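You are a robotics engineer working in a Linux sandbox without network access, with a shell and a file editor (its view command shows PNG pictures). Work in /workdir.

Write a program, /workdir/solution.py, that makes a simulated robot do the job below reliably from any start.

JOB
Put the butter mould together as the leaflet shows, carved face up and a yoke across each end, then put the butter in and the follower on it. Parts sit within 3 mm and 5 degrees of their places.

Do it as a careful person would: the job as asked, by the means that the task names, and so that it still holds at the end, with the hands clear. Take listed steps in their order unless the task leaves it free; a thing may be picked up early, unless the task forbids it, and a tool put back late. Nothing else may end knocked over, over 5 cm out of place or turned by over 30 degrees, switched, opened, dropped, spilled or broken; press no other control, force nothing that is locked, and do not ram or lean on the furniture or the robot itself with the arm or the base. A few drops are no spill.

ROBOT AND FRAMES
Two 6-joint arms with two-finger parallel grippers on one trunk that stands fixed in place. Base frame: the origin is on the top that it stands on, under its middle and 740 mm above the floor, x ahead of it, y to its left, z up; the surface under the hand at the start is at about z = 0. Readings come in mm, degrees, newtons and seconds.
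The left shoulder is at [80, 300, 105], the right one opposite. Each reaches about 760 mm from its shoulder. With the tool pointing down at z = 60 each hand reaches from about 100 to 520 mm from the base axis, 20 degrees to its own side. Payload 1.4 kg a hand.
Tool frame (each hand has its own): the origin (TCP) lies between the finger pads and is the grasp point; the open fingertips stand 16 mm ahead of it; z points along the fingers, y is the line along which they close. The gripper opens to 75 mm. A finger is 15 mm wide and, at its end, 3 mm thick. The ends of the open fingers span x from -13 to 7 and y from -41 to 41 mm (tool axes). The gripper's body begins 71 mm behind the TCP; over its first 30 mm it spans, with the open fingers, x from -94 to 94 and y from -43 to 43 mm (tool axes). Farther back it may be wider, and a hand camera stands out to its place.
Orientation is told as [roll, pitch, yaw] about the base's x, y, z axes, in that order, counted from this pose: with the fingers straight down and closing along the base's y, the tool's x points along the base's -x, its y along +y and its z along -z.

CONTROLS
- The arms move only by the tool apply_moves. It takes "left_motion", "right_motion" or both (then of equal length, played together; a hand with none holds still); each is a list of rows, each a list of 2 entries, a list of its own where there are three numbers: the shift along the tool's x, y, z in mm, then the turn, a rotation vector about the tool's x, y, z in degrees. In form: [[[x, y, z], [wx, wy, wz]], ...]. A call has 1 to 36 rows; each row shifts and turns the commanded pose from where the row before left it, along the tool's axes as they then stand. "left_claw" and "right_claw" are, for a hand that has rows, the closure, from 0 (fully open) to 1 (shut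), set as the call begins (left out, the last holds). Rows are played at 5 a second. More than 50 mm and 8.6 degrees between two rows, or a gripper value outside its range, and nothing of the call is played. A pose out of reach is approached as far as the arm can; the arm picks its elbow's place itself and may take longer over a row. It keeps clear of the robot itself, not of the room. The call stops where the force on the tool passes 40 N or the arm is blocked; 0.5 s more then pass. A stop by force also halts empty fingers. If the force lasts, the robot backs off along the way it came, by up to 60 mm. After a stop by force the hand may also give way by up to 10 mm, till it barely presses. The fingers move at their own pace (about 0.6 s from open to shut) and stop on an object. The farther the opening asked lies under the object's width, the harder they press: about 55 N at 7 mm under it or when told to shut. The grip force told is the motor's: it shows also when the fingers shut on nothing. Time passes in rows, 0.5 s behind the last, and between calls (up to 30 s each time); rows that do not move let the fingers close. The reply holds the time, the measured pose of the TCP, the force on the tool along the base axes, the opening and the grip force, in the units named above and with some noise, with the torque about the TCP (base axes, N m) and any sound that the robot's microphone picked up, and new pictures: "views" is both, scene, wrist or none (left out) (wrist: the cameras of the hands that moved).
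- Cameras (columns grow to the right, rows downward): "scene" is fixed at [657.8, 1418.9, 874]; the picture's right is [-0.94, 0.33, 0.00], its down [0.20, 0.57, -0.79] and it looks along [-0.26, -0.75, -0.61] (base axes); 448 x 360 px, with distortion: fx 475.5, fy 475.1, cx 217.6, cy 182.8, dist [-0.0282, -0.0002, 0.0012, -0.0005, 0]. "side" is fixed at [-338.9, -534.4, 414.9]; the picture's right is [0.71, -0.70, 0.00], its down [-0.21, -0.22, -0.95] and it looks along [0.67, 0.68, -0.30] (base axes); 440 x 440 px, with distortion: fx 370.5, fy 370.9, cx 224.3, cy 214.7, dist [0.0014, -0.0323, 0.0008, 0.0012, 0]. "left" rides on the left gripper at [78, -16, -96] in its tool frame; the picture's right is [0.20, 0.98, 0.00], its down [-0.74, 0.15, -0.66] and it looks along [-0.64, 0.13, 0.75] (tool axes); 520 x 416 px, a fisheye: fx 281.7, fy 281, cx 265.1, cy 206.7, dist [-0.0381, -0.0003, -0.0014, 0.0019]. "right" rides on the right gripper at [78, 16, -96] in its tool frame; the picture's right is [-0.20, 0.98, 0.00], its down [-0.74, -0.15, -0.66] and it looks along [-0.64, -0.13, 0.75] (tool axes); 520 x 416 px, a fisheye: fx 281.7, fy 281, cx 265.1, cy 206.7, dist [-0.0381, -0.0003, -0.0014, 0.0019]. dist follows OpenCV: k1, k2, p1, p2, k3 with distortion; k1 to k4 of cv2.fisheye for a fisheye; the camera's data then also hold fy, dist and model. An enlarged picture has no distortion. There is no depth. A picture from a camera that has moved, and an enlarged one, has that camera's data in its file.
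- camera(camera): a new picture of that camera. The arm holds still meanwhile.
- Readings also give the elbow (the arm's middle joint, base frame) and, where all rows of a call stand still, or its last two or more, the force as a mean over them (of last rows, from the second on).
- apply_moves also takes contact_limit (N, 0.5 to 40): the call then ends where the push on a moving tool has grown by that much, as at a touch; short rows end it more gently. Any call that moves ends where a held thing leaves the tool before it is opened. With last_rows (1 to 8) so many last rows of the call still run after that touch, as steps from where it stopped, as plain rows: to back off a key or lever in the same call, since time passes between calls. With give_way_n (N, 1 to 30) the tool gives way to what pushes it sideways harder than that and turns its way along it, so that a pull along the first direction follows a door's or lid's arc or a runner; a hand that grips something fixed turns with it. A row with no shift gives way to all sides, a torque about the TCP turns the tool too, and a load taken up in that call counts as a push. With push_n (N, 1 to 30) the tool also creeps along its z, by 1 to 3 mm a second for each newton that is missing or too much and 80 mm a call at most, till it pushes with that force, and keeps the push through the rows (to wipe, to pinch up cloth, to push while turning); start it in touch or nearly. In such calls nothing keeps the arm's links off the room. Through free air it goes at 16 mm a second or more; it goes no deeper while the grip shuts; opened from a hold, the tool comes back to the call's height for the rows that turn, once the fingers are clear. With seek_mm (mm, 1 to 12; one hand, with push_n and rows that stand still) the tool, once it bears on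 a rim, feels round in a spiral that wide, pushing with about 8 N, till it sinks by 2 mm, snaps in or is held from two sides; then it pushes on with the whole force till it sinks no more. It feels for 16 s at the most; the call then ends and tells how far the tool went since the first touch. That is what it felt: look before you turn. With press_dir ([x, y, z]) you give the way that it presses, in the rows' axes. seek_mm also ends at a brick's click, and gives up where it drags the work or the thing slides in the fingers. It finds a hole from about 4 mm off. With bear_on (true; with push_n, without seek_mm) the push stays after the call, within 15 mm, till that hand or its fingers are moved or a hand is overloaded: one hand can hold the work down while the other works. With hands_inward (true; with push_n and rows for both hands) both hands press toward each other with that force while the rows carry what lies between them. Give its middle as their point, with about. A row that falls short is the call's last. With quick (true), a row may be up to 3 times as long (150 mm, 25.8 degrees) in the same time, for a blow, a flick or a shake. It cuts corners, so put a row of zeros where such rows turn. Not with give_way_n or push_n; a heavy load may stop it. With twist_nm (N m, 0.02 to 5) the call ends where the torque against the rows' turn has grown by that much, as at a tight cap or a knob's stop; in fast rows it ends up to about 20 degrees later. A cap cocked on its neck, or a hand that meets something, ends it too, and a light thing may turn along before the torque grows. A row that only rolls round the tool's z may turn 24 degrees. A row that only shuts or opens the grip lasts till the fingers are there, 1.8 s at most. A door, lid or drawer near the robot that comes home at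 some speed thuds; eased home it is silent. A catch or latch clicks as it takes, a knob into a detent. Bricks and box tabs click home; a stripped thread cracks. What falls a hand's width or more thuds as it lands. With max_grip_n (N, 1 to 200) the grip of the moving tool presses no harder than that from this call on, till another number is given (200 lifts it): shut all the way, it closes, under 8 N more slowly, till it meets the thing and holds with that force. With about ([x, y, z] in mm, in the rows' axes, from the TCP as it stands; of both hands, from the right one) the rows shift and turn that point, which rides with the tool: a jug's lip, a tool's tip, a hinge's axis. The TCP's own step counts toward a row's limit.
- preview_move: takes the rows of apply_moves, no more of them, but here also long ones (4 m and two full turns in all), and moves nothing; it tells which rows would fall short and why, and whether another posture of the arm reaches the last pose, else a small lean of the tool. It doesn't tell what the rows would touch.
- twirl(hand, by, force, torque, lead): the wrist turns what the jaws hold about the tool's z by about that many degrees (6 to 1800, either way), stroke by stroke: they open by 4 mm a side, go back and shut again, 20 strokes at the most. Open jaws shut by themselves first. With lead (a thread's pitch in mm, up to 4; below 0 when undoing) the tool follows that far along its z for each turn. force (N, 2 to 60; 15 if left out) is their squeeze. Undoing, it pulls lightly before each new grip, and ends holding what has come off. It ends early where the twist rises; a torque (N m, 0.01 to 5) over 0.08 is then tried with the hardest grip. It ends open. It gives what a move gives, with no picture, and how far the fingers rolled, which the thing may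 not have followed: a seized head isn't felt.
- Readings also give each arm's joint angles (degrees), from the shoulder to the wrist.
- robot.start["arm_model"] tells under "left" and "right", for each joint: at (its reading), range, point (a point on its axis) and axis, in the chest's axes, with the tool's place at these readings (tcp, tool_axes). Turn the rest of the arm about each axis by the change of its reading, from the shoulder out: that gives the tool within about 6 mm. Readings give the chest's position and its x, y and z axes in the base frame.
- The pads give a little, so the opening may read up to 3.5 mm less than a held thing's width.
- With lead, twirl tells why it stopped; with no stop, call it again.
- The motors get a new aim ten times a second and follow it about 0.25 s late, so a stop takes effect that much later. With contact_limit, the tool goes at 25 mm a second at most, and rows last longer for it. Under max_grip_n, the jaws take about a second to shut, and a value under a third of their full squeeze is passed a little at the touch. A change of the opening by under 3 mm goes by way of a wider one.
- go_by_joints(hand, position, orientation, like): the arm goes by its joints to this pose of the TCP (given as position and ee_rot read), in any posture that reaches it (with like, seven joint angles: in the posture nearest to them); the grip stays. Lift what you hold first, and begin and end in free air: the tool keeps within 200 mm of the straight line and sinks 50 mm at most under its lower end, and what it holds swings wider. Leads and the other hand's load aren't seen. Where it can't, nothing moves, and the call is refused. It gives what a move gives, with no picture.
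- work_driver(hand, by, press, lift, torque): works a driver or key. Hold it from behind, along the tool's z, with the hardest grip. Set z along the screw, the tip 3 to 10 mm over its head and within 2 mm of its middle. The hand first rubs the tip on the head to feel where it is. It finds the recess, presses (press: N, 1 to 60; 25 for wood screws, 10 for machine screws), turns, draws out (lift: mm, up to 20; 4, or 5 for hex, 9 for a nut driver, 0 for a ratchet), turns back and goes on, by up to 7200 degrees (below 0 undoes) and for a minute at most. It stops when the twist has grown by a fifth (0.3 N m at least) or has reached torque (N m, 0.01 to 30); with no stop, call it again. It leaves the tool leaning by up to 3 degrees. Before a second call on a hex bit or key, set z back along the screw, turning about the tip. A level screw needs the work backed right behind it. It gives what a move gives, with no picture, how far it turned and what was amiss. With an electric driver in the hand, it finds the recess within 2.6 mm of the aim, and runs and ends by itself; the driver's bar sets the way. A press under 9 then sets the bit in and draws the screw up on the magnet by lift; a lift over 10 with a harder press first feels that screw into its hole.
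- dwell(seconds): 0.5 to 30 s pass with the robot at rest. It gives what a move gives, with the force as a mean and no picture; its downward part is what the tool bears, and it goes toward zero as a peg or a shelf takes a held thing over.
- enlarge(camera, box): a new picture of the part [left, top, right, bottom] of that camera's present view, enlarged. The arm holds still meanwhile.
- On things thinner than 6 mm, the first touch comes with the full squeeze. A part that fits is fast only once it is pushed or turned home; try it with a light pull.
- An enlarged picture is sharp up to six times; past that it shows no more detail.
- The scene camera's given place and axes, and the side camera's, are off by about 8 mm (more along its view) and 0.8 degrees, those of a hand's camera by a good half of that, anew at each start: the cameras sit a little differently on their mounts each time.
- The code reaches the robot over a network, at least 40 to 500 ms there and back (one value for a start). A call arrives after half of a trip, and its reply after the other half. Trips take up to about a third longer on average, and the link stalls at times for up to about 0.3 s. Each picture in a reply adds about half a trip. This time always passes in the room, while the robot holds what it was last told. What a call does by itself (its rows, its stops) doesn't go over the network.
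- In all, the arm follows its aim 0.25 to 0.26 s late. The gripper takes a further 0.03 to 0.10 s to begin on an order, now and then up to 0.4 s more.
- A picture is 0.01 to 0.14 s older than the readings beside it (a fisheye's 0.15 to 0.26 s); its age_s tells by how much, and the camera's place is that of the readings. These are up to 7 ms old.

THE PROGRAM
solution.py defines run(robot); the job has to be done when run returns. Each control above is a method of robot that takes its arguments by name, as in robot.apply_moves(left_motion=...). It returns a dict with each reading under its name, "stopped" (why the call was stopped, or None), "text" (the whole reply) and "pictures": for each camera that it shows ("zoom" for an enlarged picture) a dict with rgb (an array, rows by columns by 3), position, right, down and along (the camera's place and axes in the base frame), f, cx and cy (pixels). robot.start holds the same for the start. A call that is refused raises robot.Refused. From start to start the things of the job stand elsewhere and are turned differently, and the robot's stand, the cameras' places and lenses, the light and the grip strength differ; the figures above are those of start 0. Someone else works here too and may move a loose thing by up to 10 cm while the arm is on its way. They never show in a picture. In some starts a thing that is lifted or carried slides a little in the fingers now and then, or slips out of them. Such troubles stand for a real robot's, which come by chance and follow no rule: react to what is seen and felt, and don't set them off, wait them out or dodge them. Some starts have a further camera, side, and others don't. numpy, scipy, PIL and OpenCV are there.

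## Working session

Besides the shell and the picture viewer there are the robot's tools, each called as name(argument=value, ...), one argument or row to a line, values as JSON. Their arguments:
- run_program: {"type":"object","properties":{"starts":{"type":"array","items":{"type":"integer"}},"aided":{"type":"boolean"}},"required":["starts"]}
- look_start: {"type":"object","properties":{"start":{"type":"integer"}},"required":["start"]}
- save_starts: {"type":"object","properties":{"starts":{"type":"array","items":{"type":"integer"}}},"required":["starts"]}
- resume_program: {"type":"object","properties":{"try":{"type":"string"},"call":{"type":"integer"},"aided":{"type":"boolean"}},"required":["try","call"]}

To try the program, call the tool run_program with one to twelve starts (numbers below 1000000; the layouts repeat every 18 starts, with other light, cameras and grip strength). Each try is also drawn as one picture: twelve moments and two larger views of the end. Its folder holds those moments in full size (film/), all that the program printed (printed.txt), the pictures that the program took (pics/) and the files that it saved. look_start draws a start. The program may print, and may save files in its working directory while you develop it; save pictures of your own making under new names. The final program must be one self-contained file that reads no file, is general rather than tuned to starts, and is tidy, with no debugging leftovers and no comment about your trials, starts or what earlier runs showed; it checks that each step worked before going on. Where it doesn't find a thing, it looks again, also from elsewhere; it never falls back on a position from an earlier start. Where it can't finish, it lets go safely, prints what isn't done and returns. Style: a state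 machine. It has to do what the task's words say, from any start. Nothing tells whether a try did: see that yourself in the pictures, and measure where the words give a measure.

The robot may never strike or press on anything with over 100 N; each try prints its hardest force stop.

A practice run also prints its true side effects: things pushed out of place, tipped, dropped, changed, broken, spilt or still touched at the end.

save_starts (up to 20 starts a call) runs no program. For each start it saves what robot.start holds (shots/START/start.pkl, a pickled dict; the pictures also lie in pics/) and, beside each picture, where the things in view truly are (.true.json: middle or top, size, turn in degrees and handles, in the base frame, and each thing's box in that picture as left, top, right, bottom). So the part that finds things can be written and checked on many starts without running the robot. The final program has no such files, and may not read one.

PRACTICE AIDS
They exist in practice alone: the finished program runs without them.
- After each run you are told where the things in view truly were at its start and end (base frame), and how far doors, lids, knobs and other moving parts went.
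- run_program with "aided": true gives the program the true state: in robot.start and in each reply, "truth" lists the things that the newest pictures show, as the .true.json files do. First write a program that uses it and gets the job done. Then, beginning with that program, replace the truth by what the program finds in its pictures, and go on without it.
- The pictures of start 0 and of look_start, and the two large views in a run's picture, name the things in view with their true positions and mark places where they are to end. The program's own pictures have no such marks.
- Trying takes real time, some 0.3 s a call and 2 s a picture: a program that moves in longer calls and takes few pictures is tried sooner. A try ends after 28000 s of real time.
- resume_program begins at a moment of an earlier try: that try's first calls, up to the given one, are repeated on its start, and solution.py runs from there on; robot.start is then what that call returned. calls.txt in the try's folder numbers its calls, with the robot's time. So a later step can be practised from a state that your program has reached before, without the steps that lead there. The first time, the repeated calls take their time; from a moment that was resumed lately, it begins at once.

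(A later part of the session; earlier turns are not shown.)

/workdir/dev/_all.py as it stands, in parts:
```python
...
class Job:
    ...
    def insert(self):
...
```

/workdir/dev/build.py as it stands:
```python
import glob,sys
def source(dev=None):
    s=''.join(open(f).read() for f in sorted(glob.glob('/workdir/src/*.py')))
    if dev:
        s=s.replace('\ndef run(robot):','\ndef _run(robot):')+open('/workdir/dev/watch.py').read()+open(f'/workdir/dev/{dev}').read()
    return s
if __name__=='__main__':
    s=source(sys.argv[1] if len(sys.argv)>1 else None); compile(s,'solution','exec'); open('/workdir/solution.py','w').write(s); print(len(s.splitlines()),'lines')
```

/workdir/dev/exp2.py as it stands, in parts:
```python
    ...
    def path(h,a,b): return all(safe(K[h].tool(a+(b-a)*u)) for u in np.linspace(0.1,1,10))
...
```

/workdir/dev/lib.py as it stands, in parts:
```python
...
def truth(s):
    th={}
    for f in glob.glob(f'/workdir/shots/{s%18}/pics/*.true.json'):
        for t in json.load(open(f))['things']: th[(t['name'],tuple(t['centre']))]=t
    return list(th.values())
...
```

run_program(
  starts=[100,101,102,103,104,105],
)

```text
start 100: the program crashed; ended at 348 s after 151 calls; force stops 0; side effects: none; picture: runs/010_start100/film.png
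truly, at the start (base frame, mm): mould base middle [298.0, 138.0, 11.0], turned -90.0 degrees; carved print block middle [263.0, 332.0, 10.0], turned -9.0 degrees; side board middle [447.0, 356.0, 42.0], turned -96.0 degrees; end board middle [265.0, -87.0, 44.0], turned -84.0 degrees; dark yoke middle [478.0, -125.0, 16.0], turned 48.0 degrees; side board middle [383.0, 363.0, 42.0], turned 84.0 degrees; end board middle [259.0, -27.0, 44.0], turned -84.0 degrees; dark yoke middle [448.0, 5.0, 16.0], turned 95.0 degrees; block of cold butter middle [208.0, -254.0, 18.0], turned 117.0 degrees; follower with a knob middle [328.0, 608.0, 21.0], turned 154.0 degrees; side board holder middle [415.0, 360.0, 11.0], turned -96.0 degrees; marble slab middle [315.0, -195.0, 5.0], turned -90.0 degrees; end board holder middle [262.0, -57.0, 11.0], turned -84.0 degrees; leaflet middle [655.0, 80.0, 133.0], turned -90.0 degrees; chives jar middle [733.0, -385.0, 55.0], turned -102.0 degrees; dairy salt jar middle [745.0, -485.0, 55.0], turned -82.0 degrees
truly, at the end (base frame, mm): mould base middle [298.0, 138.0, 11.0], turned -90.0 degrees; carved print block middle [298.0, 138.0, 25.0], turned -89.0 degrees; side board middle [329.0, 138.0, 45.0], turned -90.0 degrees; end board middle [298.0, 192.0, 58.0], turned -90.0 degrees; dark yoke middle [462.0, 81.0, 7.0], turned 46.0 degrees; side board middle [268.0, 137.0, 45.0], turned 90.0 degrees; end board middle [298.0, 83.0, 58.0], turned -90.0 degrees; dark yoke middle [448.0, 5.0, 16.0], turned 95.0 degrees; block of cold butter middle [208.0, -254.0, 18.0], turned 117.0 degrees; follower with a knob middle [328.0, 608.0, 21.0], turned 154.0 degrees; end board holder middle [263.0, -62.0, 11.0], turned -84.0 degrees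; side board holder middle [415.0, 360.0, 11.0], turned -96.0 degrees; marble slab middle [315.0, -195.0, 5.0], turned -90.0 degrees; leaflet middle [655.0, 80.0, 133.0], turned -90.0 degrees
insert: the print block did not go in
insert: the print block did not go in
insert: the print block did not go in
the print block does not sit in its place
insert: the side board did not go in
real 628 s cpu 36 s calls 152 pics 46
Traceback (most recent call last):
  File "solution.py", line 1568, in run
    _guard(robot,_body,2400)
    ~~~~~~^^^^^^^^^^^^^^^^^^
  File "solution.py", line 1494, in _guard
    body(Spy())
    ~~~~^^^^^^^
  File "solution.py", line 1564, in _body
    try: _run(Count())
         ~~~~^^^^^^^^^
  File "solution.py", line 1470, in _run
    Job(robot).run()
    ~~~~~~~~~~~~~~^^
  File "solution.py", line 1272, in run
    state = getattr(self, state.name.lower())()
  File "solution.py", line 1519, in g
    try: r=f(self)
           ~^^^^^^
  File "solution.py", line 1360, in grip
    scene.track(picture, arm, part.parent)
    ~~~~~~~~~~~^^^^^^^^^^^^^^^^^^^^^^^^^^^
  File "solution.py", line 1530, in _track
    _fits.clear(); r=_tr(self,pic,arm,thing,*a,**k)
                     ~~~^^^^^^^^^^^^^^^^^^^^^^^^^^^
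  File "solution.py", line 896, in track
    shape, group = (thing.shape, [thing]) if alone else (self.bulk(thing), [thing, *self.riders(thing)])
                                                         ~~~~~~~~~^^^^^^^
  File "solution.py", line 889, in bulk
    return Shape.joined([(thing.shape, np.eye(4))] + [(rider.shape, rider.local) for rider in self.riders(thing)])
                          ^^^^^^^^^^^
AttributeError: 'Frame' object has no attribute 'shape'

start 101: the program crashed; ended at 359 s after 89 calls; force stops 0; side effects: mould side1 on the floor; picture: runs/010_start101/film.png
truly, at the start (base frame, mm): mould base middle [167.0, 42.0, 11.0], turned -73.0 degrees; carved print block middle [467.0, -105.0, 10.0], turned -78.0 degrees; side board middle [386.0, 190.0, 42.0], turned -75.0 degrees; end board middle [332.0, -221.0, 44.0], turned -118.0 degrees; dark yoke middle [399.0, -385.0, 16.0], turned 148.0 degrees; side board middle [324.0, 174.0, 42.0], turned 105.0 degrees; end board middle [360.0, -169.0, 44.0], turned -118.0 degrees; dark yoke middle [268.0, -277.0, 16.0], turned -170.0 degrees; block of cold butter middle [136.0, -465.0, 25.0], turned -152.0 degrees; follower with a knob middle [507.0, 255.0, 21.0], turned -69.0 degrees; end board holder middle [346.0, -195.0, 11.0], turned -118.0 degrees; side board holder middle [355.0, 182.0, 11.0], turned -75.0 degrees; marble slab middle [214.0, -406.0, 5.0], turned -81.0 degrees; leaflet middle [682.0, -151.0, 133.0], turned -86.0 degrees; chives jar middle [733.0, -585.0, 55.0], turned -102.0 degrees
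truly, at the end (base frame, mm): mould base middle [167.0, 42.0, 11.0], turned -73.0 degrees; carved print block middle [168.0, 42.0, 25.0], turned 107.0 degrees; side board middle [760.0, 853.0, -734.0], turned 55.0 degrees; end board middle [332.0, -221.0, 44.0], turned -118.0 degrees; dark yoke middle [399.0, -385.0, 16.0], turned 148.0 degrees; side board middle [324.0, 174.0, 42.0], turned 105.0 degrees; end board middle [360.0, -169.0, 44.0], turned -118.0 degrees; dark yoke middle [268.0, -277.0, 16.0], turned -170.0 degrees; block of cold butter middle [136.0, -465.0, 25.0], turned -152.0 degrees; follower with a knob middle [507.0, 255.0, 21.0], turned -69.0 degrees; marble slab middle [214.0, -406.0, 5.0], turned -81.0 degrees
real 603 s cpu 79 s calls 90 pics 60
Traceback (most recent call last):
  File "solution.py", line 1568, in run
    _guard(robot,_body,2400)
    ~~~~~~^^^^^^^^^^^^^^^^^^
  File "solution.py", line 1494, in _guard
    body(Spy())
    ~~~~^^^^^^^
  File "solution.py", line 1564, in _body
    try: _run(Count())
         ~~~~^^^^^^^^^
  File "solution.py", line 1470, in _run
    Job(robot).run()
    ~~~~~~~~~~~~~~^^
  File "solution.py", line 1272, in run
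    state = getattr(self, state.name.lower())()
  File "solution.py", line 1519, in g
    try: r=f(self)
           ~^^^^^^
  File "solution.py", line 1360, in grip
    scene.track(picture, arm, part.parent)
    ~~~~~~~~~~~^^^^^^^^^^^^^^^^^^^^^^^^^^^
  File "solution.py", line 1530, in _track
    _fits.clear(); r=_tr(self,pic,arm,thing,*a,**k)
                     ~~~^^^^^^^^^^^^^^^^^^^^^^^^^^^
  File "solution.py", line 896, in track
    shape, group = (thing.shape, [thing]) if alone else (self.bulk(thing), [thing, *self.riders(thing)])
                                                         ~~~~~~~~~^^^^^^^
  File "solution.py", line 889, in bulk
    return Shape.joined([(thing.shape, np.eye(4))] + [(rider.shape, rider.local) for rider in self.riders(thing)])
                          ^^^^^^^^^^^
AttributeError: 'Frame' object has no attribute 'shape'

start 102: the program ran to its end; ended at 129 s after 44 calls; force stops 0; side effects: mould side2 is still touched; picture: runs/010_start102/film.png
truly, at the start (base frame, mm): mould base middle [392.0, 58.0, 11.0], turned -4.0 degrees; carved print block middle [274.0, 210.0, 10.0], turned -106.0 degrees; side board middle [467.0, 291.0, 42.0], turned -63.0 degrees; end board middle [209.0, -152.0, 44.0], turned -82.0 degrees; dark yoke middle [412.0, -206.0, 16.0], turned -11.0 degrees; side board middle [410.0, 262.0, 42.0], turned 117.0 degrees; end board middle [200.0, -92.0, 44.0], turned -82.0 degrees; dark yoke middle [453.0, -86.0, 16.0], turned -162.0 degrees; block of cold butter middle [349.0, -211.0, 18.0], turned -97.0 degrees; follower with a knob middle [200.0, 371.0, 21.0], turned -7.0 degrees; side board holder middle [439.0, 276.0, 11.0], turned -63.0 degrees; marble slab middle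 [315.0, -345.0, 5.0], turned -90.0 degrees; end board holder middle [204.0, -122.0, 11.0], turned -82.0 degrees; leaflet middle [670.0, 29.0, 133.0], turned -87.0 degrees; chives jar middle [733.0, -535.0, 55.0], turned -102.0 degrees
truly, at the end (base frame, mm): mould base middle [391.0, 58.0, 11.0], turned -4.0 degrees; carved print block middle [391.0, 58.0, 25.0], turned -4.0 degrees; side board middle [467.0, 291.0, 42.0], turned -64.0 degrees; end board middle [209.0, -152.0, 44.0], turned -82.0 degrees; dark yoke middle [412.0, -206.0, 16.0], turned -11.0 degrees; side board middle [240.0, 558.0, 259.0], turned -124.0 degrees; end board middle [200.0, -92.0, 44.0], turned -82.0 degrees; dark yoke middle [453.0, -86.0, 16.0], turned -162.0 degrees; block of cold butter middle [349.0, -211.0, 18.0], turned -97.0 degrees; follower with a knob middle [200.0, 371.0, 21.0], turned -7.0 degrees; marble slab middle [315.0, -345.0, 5.0], turned -90.0 degrees; side board holder middle [439.0, 276.0, 11.0], turned -64.0 degrees
insert: the print block did not go in
carry: the side board is not in the hand as it should be
carry: the side board is not in the hand as it should be
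carry: the side board is not in the hand as it should be
carry: the side board is not in the hand as it should be
Not in place: side board, side board, end board, end board, follower, butter, yoke, yoke
real 228 s cpu 17 s calls 45 pics 19

start 103: the program crashed; ended at 89 s after 28 calls; force stops 0; side effects: none; picture: runs/010_start103/film.png
truly, at the start (base frame, mm): mould base middle [267.0, 140.0, 11.0], turned -163.0 degrees; carved print block middle [70.0, 527.0, 10.0], turned 78.0 degrees; side board middle [473.0, 413.0, 42.0], turned -112.0 degrees; end board middle [246.0, -76.0, 44.0], turned -82.0 degrees; dark yoke middle [499.0, -113.0, 16.0], turned -59.0 degrees; side board middle [414.0, 437.0, 42.0], turned 68.0 degrees; end board middle [238.0, -16.0, 44.0], turned -82.0 degrees; dark yoke middle [489.0, 61.0, 16.0], turned -147.0 degrees; block of cold butter middle [452.0, -219.0, 18.0], turned -70.0 degrees; follower with a knob middle [168.0, 410.0, 21.0], turned -80.0 degrees; marble slab middle [315.0, -195.0, 5.0], turned -90.0 degrees; side board holder middle [444.0, 425.0, 11.0], turned -112.0 degrees; leaflet middle [671.0, 168.0, 133.0], turned -87.0 degrees; end board holder middle [242.0, -46.0, 11.0], turned -82.0 degrees; chives jar middle [733.0, -385.0, 55.0], turned -102.0 degrees; dairy salt jar middle [745.0, -485.0, 55.0], turned -82.0 degrees
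truly, at the end (base frame, mm): mould base middle [266.0, 141.0, 11.0], turned -162.0 degrees; carved print block middle [266.0, 141.0, 25.0], turned 18.0 degrees; side board middle [473.0, 413.0, 42.0], turned -112.0 degrees; end board middle [246.0, -76.0, 44.0], turned -82.0 degrees; dark yoke middle [499.0, -113.0, 16.0], turned -59.0 degrees; side board middle [363.0, -37.0, 6.0], turned 57.0 degrees; end board middle [238.0, -16.0, 44.0], turned -82.0 degrees; dark yoke middle [489.0, 61.0, 16.0], turned -147.0 degrees; block of cold butter middle [452.0, -219.0, 18.0], turned -70.0 degrees; follower with a knob middle [168.0, 410.0, 21.0], turned -80.0 degrees; end board holder middle [242.0, -46.0, 11.0], turned -82.0 degrees; marble slab middle [315.0, -195.0, 5.0], turned -90.0 degrees; leaflet middle [671.0, 168.0, 133.0], turned -87.0 degrees
real 142 s cpu 14 s calls 29 pics 18
Traceback (most recent call last):
  File "solution.py", line 1568, in run
    _guard(robot,_body,2400)
    ~~~~~~^^^^^^^^^^^^^^^^^^
  File "solution.py", line 1494, in _guard
    body(Spy())
    ~~~~^^^^^^^
  File "solution.py", line 1564, in _body
    try: _run(Count())
         ~~~~^^^^^^^^^
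  File "solution.py", line 1470, in _run
    Job(robot).run()
    ~~~~~~~~~~~~~~^^
  File "solution.py", line 1272, in run
    state = getattr(self, state.name.lower())()
  File "solution.py", line 1519, in g
    try: r=f(self)
           ~^^^^^^
  File "solution.py", line 1360, in grip
    scene.track(picture, arm, part.parent)
    ~~~~~~~~~~~^^^^^^^^^^^^^^^^^^^^^^^^^^^
  File "solution.py", line 1530, in _track
    _fits.clear(); r=_tr(self,pic,arm,thing,*a,**k)
                     ~~~^^^^^^^^^^^^^^^^^^^^^^^^^^^
  File "solution.py", line 896, in track
    shape, group = (thing.shape, [thing]) if alone else (self.bulk(thing), [thing, *self.riders(thing)])
                                                         ~~~~~~~~~^^^^^^^
  File "solution.py", line 889, in bulk
    return Shape.joined([(thing.shape, np.eye(4))] + [(rider.shape, rider.local) for rider in self.riders(thing)])
                          ^^^^^^^^^^^
AttributeError: 'Frame' object has no attribute 'shape'

start 104: the program ran to its end; ended at 156 s after 56 calls; force stops 0; side effects: mould side2 is still touched; picture: runs/010_start104/film.png
truly, at the start (base frame, mm): mould base middle [302.0, 39.0, 11.0], turned -89.0 degrees; carved print block middle [216.0, 217.0, 10.0], turned 28.0 degrees; side board middle [384.0, 266.0, 42.0], turned -98.0 degrees; end board middle [300.0, -193.0, 44.0], turned -75.0 degrees; dark yoke middle [395.0, -26.0, 16.0], turned 3.0 degrees; side board middle [321.0, 275.0, 42.0], turned 82.0 degrees; end board middle [284.0, -135.0, 44.0], turned -75.0 degrees; dark yoke middle [453.0, -139.0, 16.0], turned 160.0 degrees; block of cold butter middle [367.0, -374.0, 25.0], turned -96.0 degrees; follower with a knob middle [233.0,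 426.0, 21.0], turned -161.0 degrees; side board holder middle [353.0, 271.0, 11.0], turned -98.0 degrees; marble slab middle [304.0, -315.0, 5.0], turned -124.0 degrees; end board holder middle [292.0, -164.0, 11.0], turned -75.0 degrees; leaflet middle [676.0, -24.0, 133.0], turned -81.0 degrees; chives jar middle [733.0, -485.0, 55.0], turned -102.0 degrees
truly, at the end (base frame, mm): mould base middle [302.0, 39.0, 11.0], turned -89.0 degrees; carved print block middle [302.0, 39.0, 25.0], turned -89.0 degrees; side board middle [271.0, 39.0, 45.0], turned 91.0 degrees; end board middle [300.0, -193.0, 44.0], turned -75.0 degrees; dark yoke middle [395.0, -26.0, 16.0], turned 3.0 degrees; side board middle [239.0, 568.0, 272.0], turned 53.0 degrees; end board middle [284.0, -135.0, 44.0], turned -75.0 degrees; dark yoke middle [453.0, -139.0, 16.0], turned 160.0 degrees; block of cold butter middle [367.0, -374.0, 25.0], turned -96.0 degrees; follower with a knob middle [233.0, 426.0, 21.0], turned -161.0 degrees; marble slab middle [304.0, -315.0, 5.0], turned -124.0 degrees; side board holder middle [353.0, 271.0, 11.0], turned -98.0 degrees
the print block does not sit in its place
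insert: the base is not where it was
insert: the base is not where it was
insert: the base is not where it was
insert: the base is not where it was
Not in place: side board, end board, end board, follower, butter, yoke, yoke
real 271 s cpu 22 s calls 57 pics 30

start 105: the program ran to its end; ended at 183 s after 68 calls; force stops 0; side effects: mould side2 is still touched; picture: runs/010_start105/film.png
truly, at the start (base frame, mm): mould base middle [342.0, -37.0, 11.0], turned -92.0 degrees; carved print block middle [474.0, 70.0, 10.0], turned -97.0 degrees; side board middle [403.0, 240.0, 42.0], turned -87.0 degrees; end board middle [257.0, -261.0, 44.0], turned -107.0 degrees; dark yoke middle [427.0, -229.0, 16.0], turned 67.0 degrees; side board middle [339.0, 237.0, 42.0], turned 93.0 degrees; end board middle [275.0, -203.0, 44.0], turned -107.0 degrees; dark yoke middle [219.0, -77.0, 16.0], turned 7.0 degrees; block of cold butter middle [175.0, -388.0, 24.0], turned 126.0 degrees; follower with a knob middle [141.0, 85.0, 21.0], turned 89.0 degrees; side board holder middle [371.0, 238.0, 11.0], turned -87.0 degrees; end board holder middle [266.0, -232.0, 11.0], turned -107.0 degrees; marble slab middle [258.0, -433.0, 5.0], turned -109.0 degrees; leaflet middle [673.0, 8.0, 133.0], turned -92.0 degrees; chives jar middle [733.0, -585.0, 55.0], turned -102.0 degrees
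truly, at the end (base frame, mm): mould base middle [342.0, -38.0, 11.0], turned -92.0 degrees; carved print block middle [342.0, -38.0, 25.0], turned -92.0 degrees; side board middle [404.0, 240.0, 42.0], turned -87.0 degrees; end board middle [257.0, -261.0, 44.0], turned -107.0 degrees; dark yoke middle [427.0, -229.0, 16.0], turned 67.0 degrees; side board middle [244.0, 548.0, 256.0], turned -128.0 degrees; end board middle [275.0, -203.0, 44.0], turned -107.0 degrees; dark yoke middle [219.0, -77.0, 16.0], turned 7.0 degrees; block of cold butter middle [175.0, -388.0, 24.0], turned 126.0 degrees; follower with a knob middle [141.0, 85.0, 21.0], turned 89.0 degrees; marble slab middle [258.0, -433.0, 5.0], turned -109.0 degrees; end board holder middle [266.0, -232.0, 11.0], turned -107.0 degrees; side board holder middle [372.0, 238.0, 11.0], turned -87.0 degrees
insert: the side board did not go in
insert: the side board did not go in
insert: the side board did not go in
insert: the side board did not go in
Not in place: side board, side board, end board, end board, follower, butter, yoke, yoke
real 300 s cpu 18 s calls 69 pics 24
```

```bash
cd /workdir; cut -c1-170 runs/010_start103/trace.txt | grep -v 'found\|SEARCH' | head -70
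```

```text
[4 27s] == CHOOSE 
[4 27s] plan print block left x 0 lean 0 seat 0 cost 0.9 [ 65.7 526.7   0.1]
[4 27s] == APPROACH print block
[5 33s] == GRIP print block
[6 35s]   track print block True q0.98 [-1.5  0.4  0.5 -0.1  0.4 -0.1]
[7 37s]    glide err [-0.  -1.1  0.5] [-0.3  0.1 -0.2] w 74.7
[8 38s]    grip (0, 200) w 47.7 N 50.5
[9 40s]    glide err [ 1.4  2.3 -0.3] [0.4 0.  0.1] w 47.7
[9 40s] == CARRY print block
[10 45s]   track print block True q0.88 [-1.8 -0.5 -0.3 -1.2 -2.2  0.5]
[10 45s]   track base True q0.93 [-0.4  1.2  1.6 -0.5  0.1 -0.1]
[10 45s] == INSERT print block
[11 47s]   track print block True q0.84 [-0.1  0.  -0.1 -0.1 -0.   0.1]
[11 47s]   track base True q0.86 [-0.1 -0.5  1.  -0.3 -0.2 -0.1]
[12 51s]    settle want [-2.4  0.  16.1 -0.   4.   0. ] err [-1.4 -0.9  0.5 -0.2  0.  -0.1] F [-0.6, 0.2, 0.1] w 47.7
[13 53s]    glide want [-2.4 -0.   4.6 -0.   4.   0. ] err [ 1.2 -0.1 -0.1 -0.3 -0.1  0. ] F [2.7, 0.9, 10.2] w 47.7
[14 55s]    glide want [ 1.2 -0.   2.5 -0.  -0.  -0. ] err [-2.7 -0.5  0.2 -0.2  0.6 -0.2] F [0.2, 1.6, 3.0] w 47.7
[15 56s]    glide want [-0.   0.  -2.5 -0.  -0.  -0. ] err [-1.  -1.   1.1 -0.2  0.4 -0.1] F [3.2, 0.7, 17.3] w 47.7
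[15 56s] == RELEASE print block
[16 57s]    glide want [-1.  -1.  -1.4 -0.2  0.4 -0.1] err [-0.4  0.   0.4  0.2 -0.1  0.2] F [0.7, -0.2, 10.9] w 47.7
[17 60s]    grip (63,) w 62.7 N 0.0
[18 61s]    glide err [ 0.9 -2.   0.8] [-0.3 -0.3 -0.2] w 62.7
[18 61s] == INSPECT print block
[19 63s]   track base True q0.86 [-3.9  1.9  0.5  0.2  0.1 -0.4]
[19 63s]   track print block True q0.98 [ 0.   0.1 -1.6  0.1 -0.1 -0.2]
[19 63s] sits print block [ 0.1  0.1 -1.2  0.1 -0.1 -0.2]
[19 63s] == CHOOSE 
[19 63s] plan side board left x 0 lean 7 seat 0 cost 0.1 [413.4 438.1   8.1]
[19 63s] == APPROACH side board
[20 67s]   track side board holder True q0.78 [-0.9  0.5 -0.8  0.1  0.  -0.3] q0.80 [-0.9  0.6 -0.9  0.2 -0.  -0.3]
[20 67s]   track follower True q0.67 [ 2.5  0.2  1.5  0.2  0.  -0.3] q0.72 [ 4.2  2.9  0.1  0.   0.  -2.9]
[20 67s] == GRIP side board
[21 69s]   track side board holder True q0.79 [ 0.5  0.6  0.2  0.  -0.3  0. ] q0.81 [ 0.5  0.6  0.3 -0.  -0.3  0. ]
[21 69s]   track side board True q0.76 [ 0.6  0.5 -0.3  0.2 -0.3 -0. ] q0.75 [ 1.3  0.5 -1.   0.1 -0.7 -0. ]
[22 71s]    glide err [-2.6 -1.4 -3.1] [-0.2  0.4 -0.3] w 37.8
[23 73s]    grip (0, 200) w 11.4 N 50.8
[24 74s]    glide err [ 0.3  1.3 -0.8] [ 0.2 -0.1 -0. ] w 11.4
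[24 74s] == CARRY side board
[25 78s]   track side board True q0.87 [-1.  -0.  -1.3 -0.6 -0.4 -0.7]
[25 78s]   track base False q0.87 [ 2.3 -1.2  0.7  0.1 -0.2  0.2]
[25 78s]   track yoke True q0.79 [ 1.4 -1.6 -0.4 -0.   0.1 -0. ] q0.79 [ 2.2 -3.5 -1.5  0.   0.   0.1]
[26 83s]   track end board holder True q0.65 [-0.8  3.5  1.3  1.   0.   0.7] q0.68 [-0.7  3.3  1.9  1.1 -0.2  0.8]
[26 83s] == CHOOSE 
[26 83s] plan side board left x 0 lean 0 seat 0 cost 0.1 [379.1  15.9 224.6]
[26 83s] == APPROACH side board
[27 86s]   SOUND thud
[27 86s]   track base True q0.78 [ 0.8  1.6  1.8 -0.3 -0.1  0.9] q0.80 [ 0.9  1.8  1.5 -0.3  0.   1.1]
[27 86s]   track end board holder True q0.68 [ 0.2 -0.3  0.4  0.1 -0.1 -0.3] q0.66 [ 0.2 -0.2  0.6  0.1 -0.1 -0.4]
[27 86s] == GRIP side board
[28 89s] !! AttributeError 'Frame' object has no attribute 'shape'
```

```bash
cd /workdir; for s in 100 101 103; do echo "-- $s"; grep -n -B7 -A3 'SOUND\|stopped' runs/010_start$s/trace.txt | cut -c1-200 | head -24; done; tail -5 runs/010_start103/calls.txt | cut -c1-200
```

```text
-- 100
253-[148 338s] == SEARCH 
254-[149 343s]   track base True q0.74 [-6.7 -3.   9.1 -0.1  1.7  0.6] q0.79 [-6.6 -2.9  9.1 -0.   1.6  0.6]
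255-[149 343s]   found side board holder [417.3 362.    0.1] 84 tilt 0
256-[149 343s] == SEARCH 
257-[149 343s] == CHOOSE 
258-[149 343s] plan yoke right x 0 lean 21 seat 0 cost 2.8 [313.1  65.5 270.8]
259-[149 343s] == APPROACH yoke
260:[150 346s]   SOUND thud
261-[150 346s]   track base True q0.77 [ 0.2 -1.9  0.9 -0.1  0.2  0.1] q0.78 [ 0.4 -2.   1.  -0.1  0.   0.1]
262-[150 346s]   track side board holder True q0.74 [-0.7  1.4  0.4 -0.2 -0.   0.1] q0.74 [-1.   1.5  0.6 -0.2 -0.1  0.1]
263-[150 346s] == GRIP yoke
-- 101
128-[81 349s]   track side board holder True q0.76 [-0.1 -0.  -1.  -0.  -0.1  0. ] q0.76 [ 0.1 -0.2 -0.9  0.  -0.1 -0. ]
129-[81 349s]   track yoke True q0.78 [-0.3 -0.8 -1.1 -0.3 -0.1  0.2] q0.78 [-0.6 -0.9 -1.4 -0.3 -0.1  0.3]
130-[81 349s]   found butter [ 135.2 -486.7   -3.4] -154 tilt 7
131-[81 349s] == SEARCH 
132-[81 349s] == CHOOSE 
133-[86 349s] plan side board left x 0 lean 7 seat 0 cost 0.1 [255.  570.4 234.1]
134-[86 349s] == APPROACH side board
135:[88 357s]   SOUND thud, thud, thud
136-[88 357s] == GRIP side board
137-[89 359s] !! AttributeError 'Frame' object has no attribute 'shape'
-- 103
54-[25 78s] == SEARCH 
55-[26 83s]   track end board holder True q0.65 [-0.8  3.5  1.3  1.   0.   0.7] q0.68 [-0.7  3.3  1.9  1.1 -0.2  0.8]
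56-[26 83s]   found base [268.9 136.    0.3] 18 tilt 0
57-[26 83s] == SEARCH 
58-[26 83s] == CHOOSE 
59-[26 83s] plan side board left x 0 lean 0 seat 0 cost 0.1 [379.1  15.9 224.6]
60-[26 83s] == APPROACH side board
61:[27 86s]   SOUND thud
62-[27 86s]   track base True q0.78 [ 0.8  1.6  1.8 -0.3 -0.1  0.9] q0.80 [ 0.9  1.8  1.5 -0.3  0.   1.1]
63-[27 86s]   track end board holder True q0.68 [ 0.2 -0.3  0.4  0.1 -0.1 -0.3] q0.66 [ 0.2 -0.2  0.6  0.1 -0.1 -0.4]
64-[27 86s] == GRIP side board
24 74.5 s apply_moves
25 78.5 s apply_moves
26 83.2 s apply_moves
27 86.2 s apply_moves
28 88.6 s apply_moves
```

```bash
cd /workdir; python3 - <<'E'
import sys; sys.path.insert(0,'dev')
from lib import *
for t in truth(0): print(t['name'],t['size'],t['centre'][2],{k:v for k,v in t.items() if k not in('name','size','centre','yaw','box')})
E
grep -h 'settle\|glide want\|track\|!!\|sits\|INSERT' runs/010_start100/trace.txt | cut -c1-175 | sed 's/  */ /g' | sed -n '3,62p'
```

```text
mould base [230.0, 130.0, 22.0] 11.0 {'tilt': 0, 'foot_top_z': [0.0, 22.0]}
carved print block [98.0, 49.0, 19.0] 10.0 {'tilt': 0, 'foot_top_z': [0.0, 19.0]}
side board [180.0, 12.0, 67.0] 42.0 {'tilt': 0, 'foot_top_z': [8.0, 75.0]}
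end board [10.0, 59.0, 72.0] 44.0 {'tilt': 0, 'foot_top_z': [8.0, 80.0]}
dark yoke [14.0, 102.0, 32.0] 16.0 {'tilt': 0, 'foot_top_z': [0.0, 32.0]}
side board [180.0, 12.0, 67.0] 42.0 {'tilt': 0, 'foot_top_z': [8.0, 75.0]}
end board [10.0, 59.0, 72.0] 44.0 {'tilt': 0, 'foot_top_z': [8.0, 80.0]}
dark yoke [14.0, 102.0, 32.0] 16.0 {'tilt': 0, 'foot_top_z': [0.0, 32.0]}
block of cold butter [96.0, 47.0, 36.0] 18.0 {'tilt': 0, 'foot_top_z': [0.0, 36.0]}
follower with a knob [98.0, 49.0, 42.0] 21.0 {'tilt': 0, 'foot_top_z': [0.0, 42.0]}
leaflet [420.0, 193.0, 265.0] 133.0 {'tilt': 0, 'foot_top_z': [0.0, 265.0]}
end board holder [100.0, 50.0, 22.0] 11.0 {'tilt': 0, 'foot_top_z': [0.0, 22.0]}
side board holder [140.0, 104.0, 22.0] 11.0 {'tilt': 0, 'foot_top_z': [0.0, 22.0]}
marble slab [80.0, 130.0, 10.0] 5.0 {'tilt': 0, 'foot_top_z': [0.0, 10.0]}
dairy salt jar [72.0, 72.0, 110.0] 55.0 {'tilt': 0, 'foot_top_z': [0.0, 110.0]}
chives jar [72.0, 72.0, 110.0] 55.0 {'tilt': 0, 'foot_top_z': [0.0, 110.0]}
[4 29s] track yoke False q0.69 [ 0.6 0.6 -0.4 -0.1 0.2 0.4] q0.70 [ 1.9 0.5 -0.8 -0.1 0.2 0.7]
[5 31s] track print block True q0.99 [ 1.8 -0.3 -0.8 0. -0.4 -0.3]
[9 40s] track print block True q0.89 [ 2.5 0.6 -1. 0.6 2.4 1. ]
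[9 40s] track base True q0.89 [ 1.1 -0.1 0.6 -0.4 -0.3 -0.1]
[9 40s] == INSERT print block
[10 42s] track print block True q0.82 [ 0.2 0.1 -0.3 0.2 -0.1 -0.1]
[10 42s] track base True q0.80 [-0.6 0.5 -0.1 0.1 -0.4 -0. ] q0.83 [-0.6 0.5 -0.1 0.1 -0.4 -0. ]
[11 46s] settle want [ 2.4 -0. 16.1 -0. -4. -0. ] err [ 0.4 -0.1 -0.8 -0. 0. 0.1] F [-0.4, 0.5, -0.3] w 47.6
[12 47s] glide want [ 2.4 0. 4.6 -0. -4. -0. ] err [-2.1 -1.3 1.2 -0.3 0.3 0.2] F [-0.6, -3.3, 12.9] w 47.6
[13 49s] glide want [ 2.4 0. 4.6 -0. -4. -0. ] err [-2.3 -0.5 1.5 -0.3 0.5 0.2] F [-3.2, 0.1, 5.1] w 47.6
[14 52s] glide want [ 2.4 0. 4.6 -0. -4. -0. ] err [-2.1 -0. 1.3 -0.3 0.6 0.5] F [-2.3, 1.5, 3.9] w 47.6
[15 56s] glide want [ 2.4 0. 4.6 -0. -4. -0. ] err [-2.4 0.2 1.4 -0.1 0.4 0.4] F [-1.7, 0.2, 3.1] w 47.6
[16 58s] glide want [-1.2 -0. 2.5 0. 0. 0. ] err [ 1.1 0.2 2.2 -0.1 -0.1 0.1] F [-1.4, 0.9, 1.6] w 47.6
[17 59s] glide want [-0. 0. -2.5 0. 0. 0. ] err [-1.3 0.1 4.7 0.7 0.5 0. ] F [-0.3, -5.1, 22.2] w 47.6
[18 62s] glide want [-0. 0. -2.5 0. 0. 0. ] err [-1.5 0.5 4.9 0.4 0.8 0.1] F [-1.5, -1.9, 12.7] w 47.6
[19 65s] glide want [-0. 0. -2.5 0. 0. 0. ] err [-2.2 0.8 4.9 0.3 0.6 0.4] F [-2.4, -1.7, 11.4] w 47.6
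[20 69s] glide want [-0. 0. -2.5 0. 0. 0. ] err [-2.8 1.1 5.1 0.3 0.6 0.3] F [-2.0, -1.3, 9.1] w 47.6
[20 69s] !! Setback the print block did not go in
[21 70s] glide want [-2.7 1.2 14.3 0.3 0.6 0.3] err [ 1.7 1.9 2.4 0.2 -0.6 -0.1] F [-0.4, 0.0, -1.6] w 47.6
[22 72s] track print block True q0.88 [-0.2 0.2 -0. 0.3 1.5 0. ]
[22 72s] track base True q0.86 [-0.1 -0.6 0.6 -0.3 0. -0.1]
[22 72s] == INSERT print block
[23 74s] track print block True q0.88 [ 0.2 0. -0.1 -0. -0.3 -0. ]
[23 74s] track base True q0.78 [ 0.1 0.5 -0.4 0.2 -0.2 0.1] q0.81 [ 0. 0.5 -0.4 0.2 -0.2 0.1]
[24 78s] settle want [ 2.4 -0. 16.1 -0. -4. -0. ] err [ 0.9 -0.3 1.8 -0.1 -0.1 0.1] F [-0.3, -0.4, -0.7] w 47.6
[25 79s] glide want [ 2.4 -0. 4.6 -0. -4. -0. ] err [-2.4 -0.7 1.1 -0.4 0.3 0.3] F [-0.6, -2.6, 15.2] w 47.6
[26 82s] glide want [ 2.4 -0. 4.6 -0. -4. -0. ] err [-2.4 0.2 1.3 0. 0.7 0.3] F [-2.3, -0.4, 4.8] w 47.6
[27 85s] glide want [ 2.4 -0. 4.6 -0. -4. -0. ] err [-2.5 0.6 1.2 -0.1 0.5 0.5] F [-2.5, 0.1, 5.4] w 47.6
[28 88s] glide want [ 2.4 -0. 4.6 -0. -4. -0. ] err [-2.4 1.1 1.7 0.2 0.4 0.2] F [-1.2, 0.8, 2.8] w 47.6
[29 90s] glide want [-1.3 -0. 2.5 -0. 0. -0. ] err [ 0.1 1.1 1.6 0.5 -0. 0. ] F [-0.7, -0.6, 4.4] w 47.6
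[30 91s] glide want [ 0. -0. -2.5 -0. 0. -0. ] err [-1.5 0.6 4.6 0.9 0.8 0.1] F [-0.6, -3.3, 22.0] w 47.6
[31 93s] glide want [ 0. -0. -2.5 -0. 0. -0. ] err [-2.2 1.3 5.3 0.5 0.7 0.4] F [-2.1, -1.9, 13.0] w 47.6
[32 97s] glide want [ 0. -0. -2.5 -0. 0. -0. ] err [-3.1 1.2 4.8 0.6 0.9 0.3] F [-2.1, -2.7, 18.2] w 47.6
[33 101s] glide want [ 0. -0. -2.5 -0. 0. -0. ] err [-3.9 1.4 4.8 0.5 0.8 0.4] F [-3.3, -1.9, 15.7] w 47.6
[33 101s] !! Setback the print block did not go in
[34 102s] glide want [-3.8 1.4 14.4 0.5 0.8 0.4] err [ 1.8 1.3 -0.1 0.3 -0.4 -0.3] F [-0.6, -0.4, -1.3] w 47.6
[35 104s] track print block True q0.89 [-0.3 0.1 -0. 0.3 0.6 0. ]
[35 104s] track base True q0.89 [ 0.1 0.1 0.4 -0.3 0.1 -0. ]
[35 104s] == INSERT print block
[36 106s] track print block True q0.86 [ 0.3 0. -0.1 0.1 -0.3 -0.1]
[36 106s] track base True q0.84 [ 0.1 -0.2 0.1 0.2 -0.2 0. ]
[37 109s] settle want [ 2.4 -0. 16.1 -0. -4. 0. ] err [ 1.3 0.9 0.2 0.1 -0. -0. ] F [-0.9, 0.5, -0.4] w 47.6
[38 111s] glide want [ 2.4 -0. 4.6 -0. -4. 0. ] err [-1.7 -1.4 0.9 -0.4 0.2 0.3] F [0.5, -2.5, 11.8] w 47.6
[39 112s] glide want [-1.3 0. 2.5 0. 0. 0. ] err [ 0.7 -0.8 1.5 -0.1 -0.1 0. ] F [-2.1, -1.0, 4.8] w 47.6
[40 114s] glide want [-0. -0. -2.5 0. 0. 0. ] err [-1.2 -0.9 4.7 0.1 0.7 0.2] F [-0.9, -3.7, 20.3] w 47.6
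[41 116s] glide want [-0. -0. -2.5 0. 0. 0. ] err [-2. -0.3 5.2 0.2 0.3 0.5] F [-3.1, -3.3, 17.1] w 47.6
[42 120s] glide want [-0. -0. -2.5 0. 0. 0. ] err [-3.2 0.5 5. -0.1 0.8 0.5] F [-2.4, -1.8, 14.2] w 47.6
[43 124s] glide want [-0. -0. -2.5 0. 0. 0. ] err [-4.2 0.7 4.7 0.4 1.1 -0. ] F [-0.9, -0.3, 12.3] w 47.6
[43 124s] !! Setback the print block did not go in
[44 125s] glide want [-4.1 0.8 14.6 0.4 1.1 -0. ] err [ 2.2 1.5 1.2 0. -0.3 -0.1] F [0.1, -0.4, -1.1] w 47.6
[45 127s] track print block True q0.87 [ 0. -0.2 0.8 -0.2 -0.5 -0.2]
[45 127s] track base True q0.87 [-0.2 0.3 0.2 -0.3 0.1 0. ]
[45 127s] == INSERT print block
[46 129s] track print block True q0.91 [ 3.7 -1.2 -5.8 -0.4 -3.2 -0.7]
[46 129s] track base True q0.79 [ 0.6 -0.7 0.2 0.2 -0.1 -0.2] q0.77 [ 0.6 -0.7 0.3 0.1 -0.1 -0.2]
[47 133s] settle want [ 2.4 -0. 16.1 -0. -4. 0. ] err [-0. 1.1 0.2 0. -0.2 0.2] F [0.6, -0.5, -0.3] w 47.6
[48 134s] glide want [ 2.4 0. 4.6 -0. -4. 0. ] err [-1. -1.6 -0.6 -0.3 0.2 -0. ] F [0.3, 0.2, 1.1] w 47.6
[49 136s] glide want [-1.2 0. 2.5 0. -0. 0. ] err [ 0.7 0.8 0. -0.1 0. -0.2] F [-1.3, 1.6, -0.6] w 47.6
[50 137s] glide want [ 0. 0. -2.5 0. -0. 0. ] err [-0.8 -1.3 -1.1 -0.4 0.6 -0.1] F [0.9, 0.4, 0.8] w 47.6
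[51 138s] glide want [-0.8 -1.3 -3.6 -0.4 0.6 -0.1] err [ 0.1 -0. 0.1 0.2 0.1 0. ] F [0.6, 0.7, 0.4] w 47.6
```

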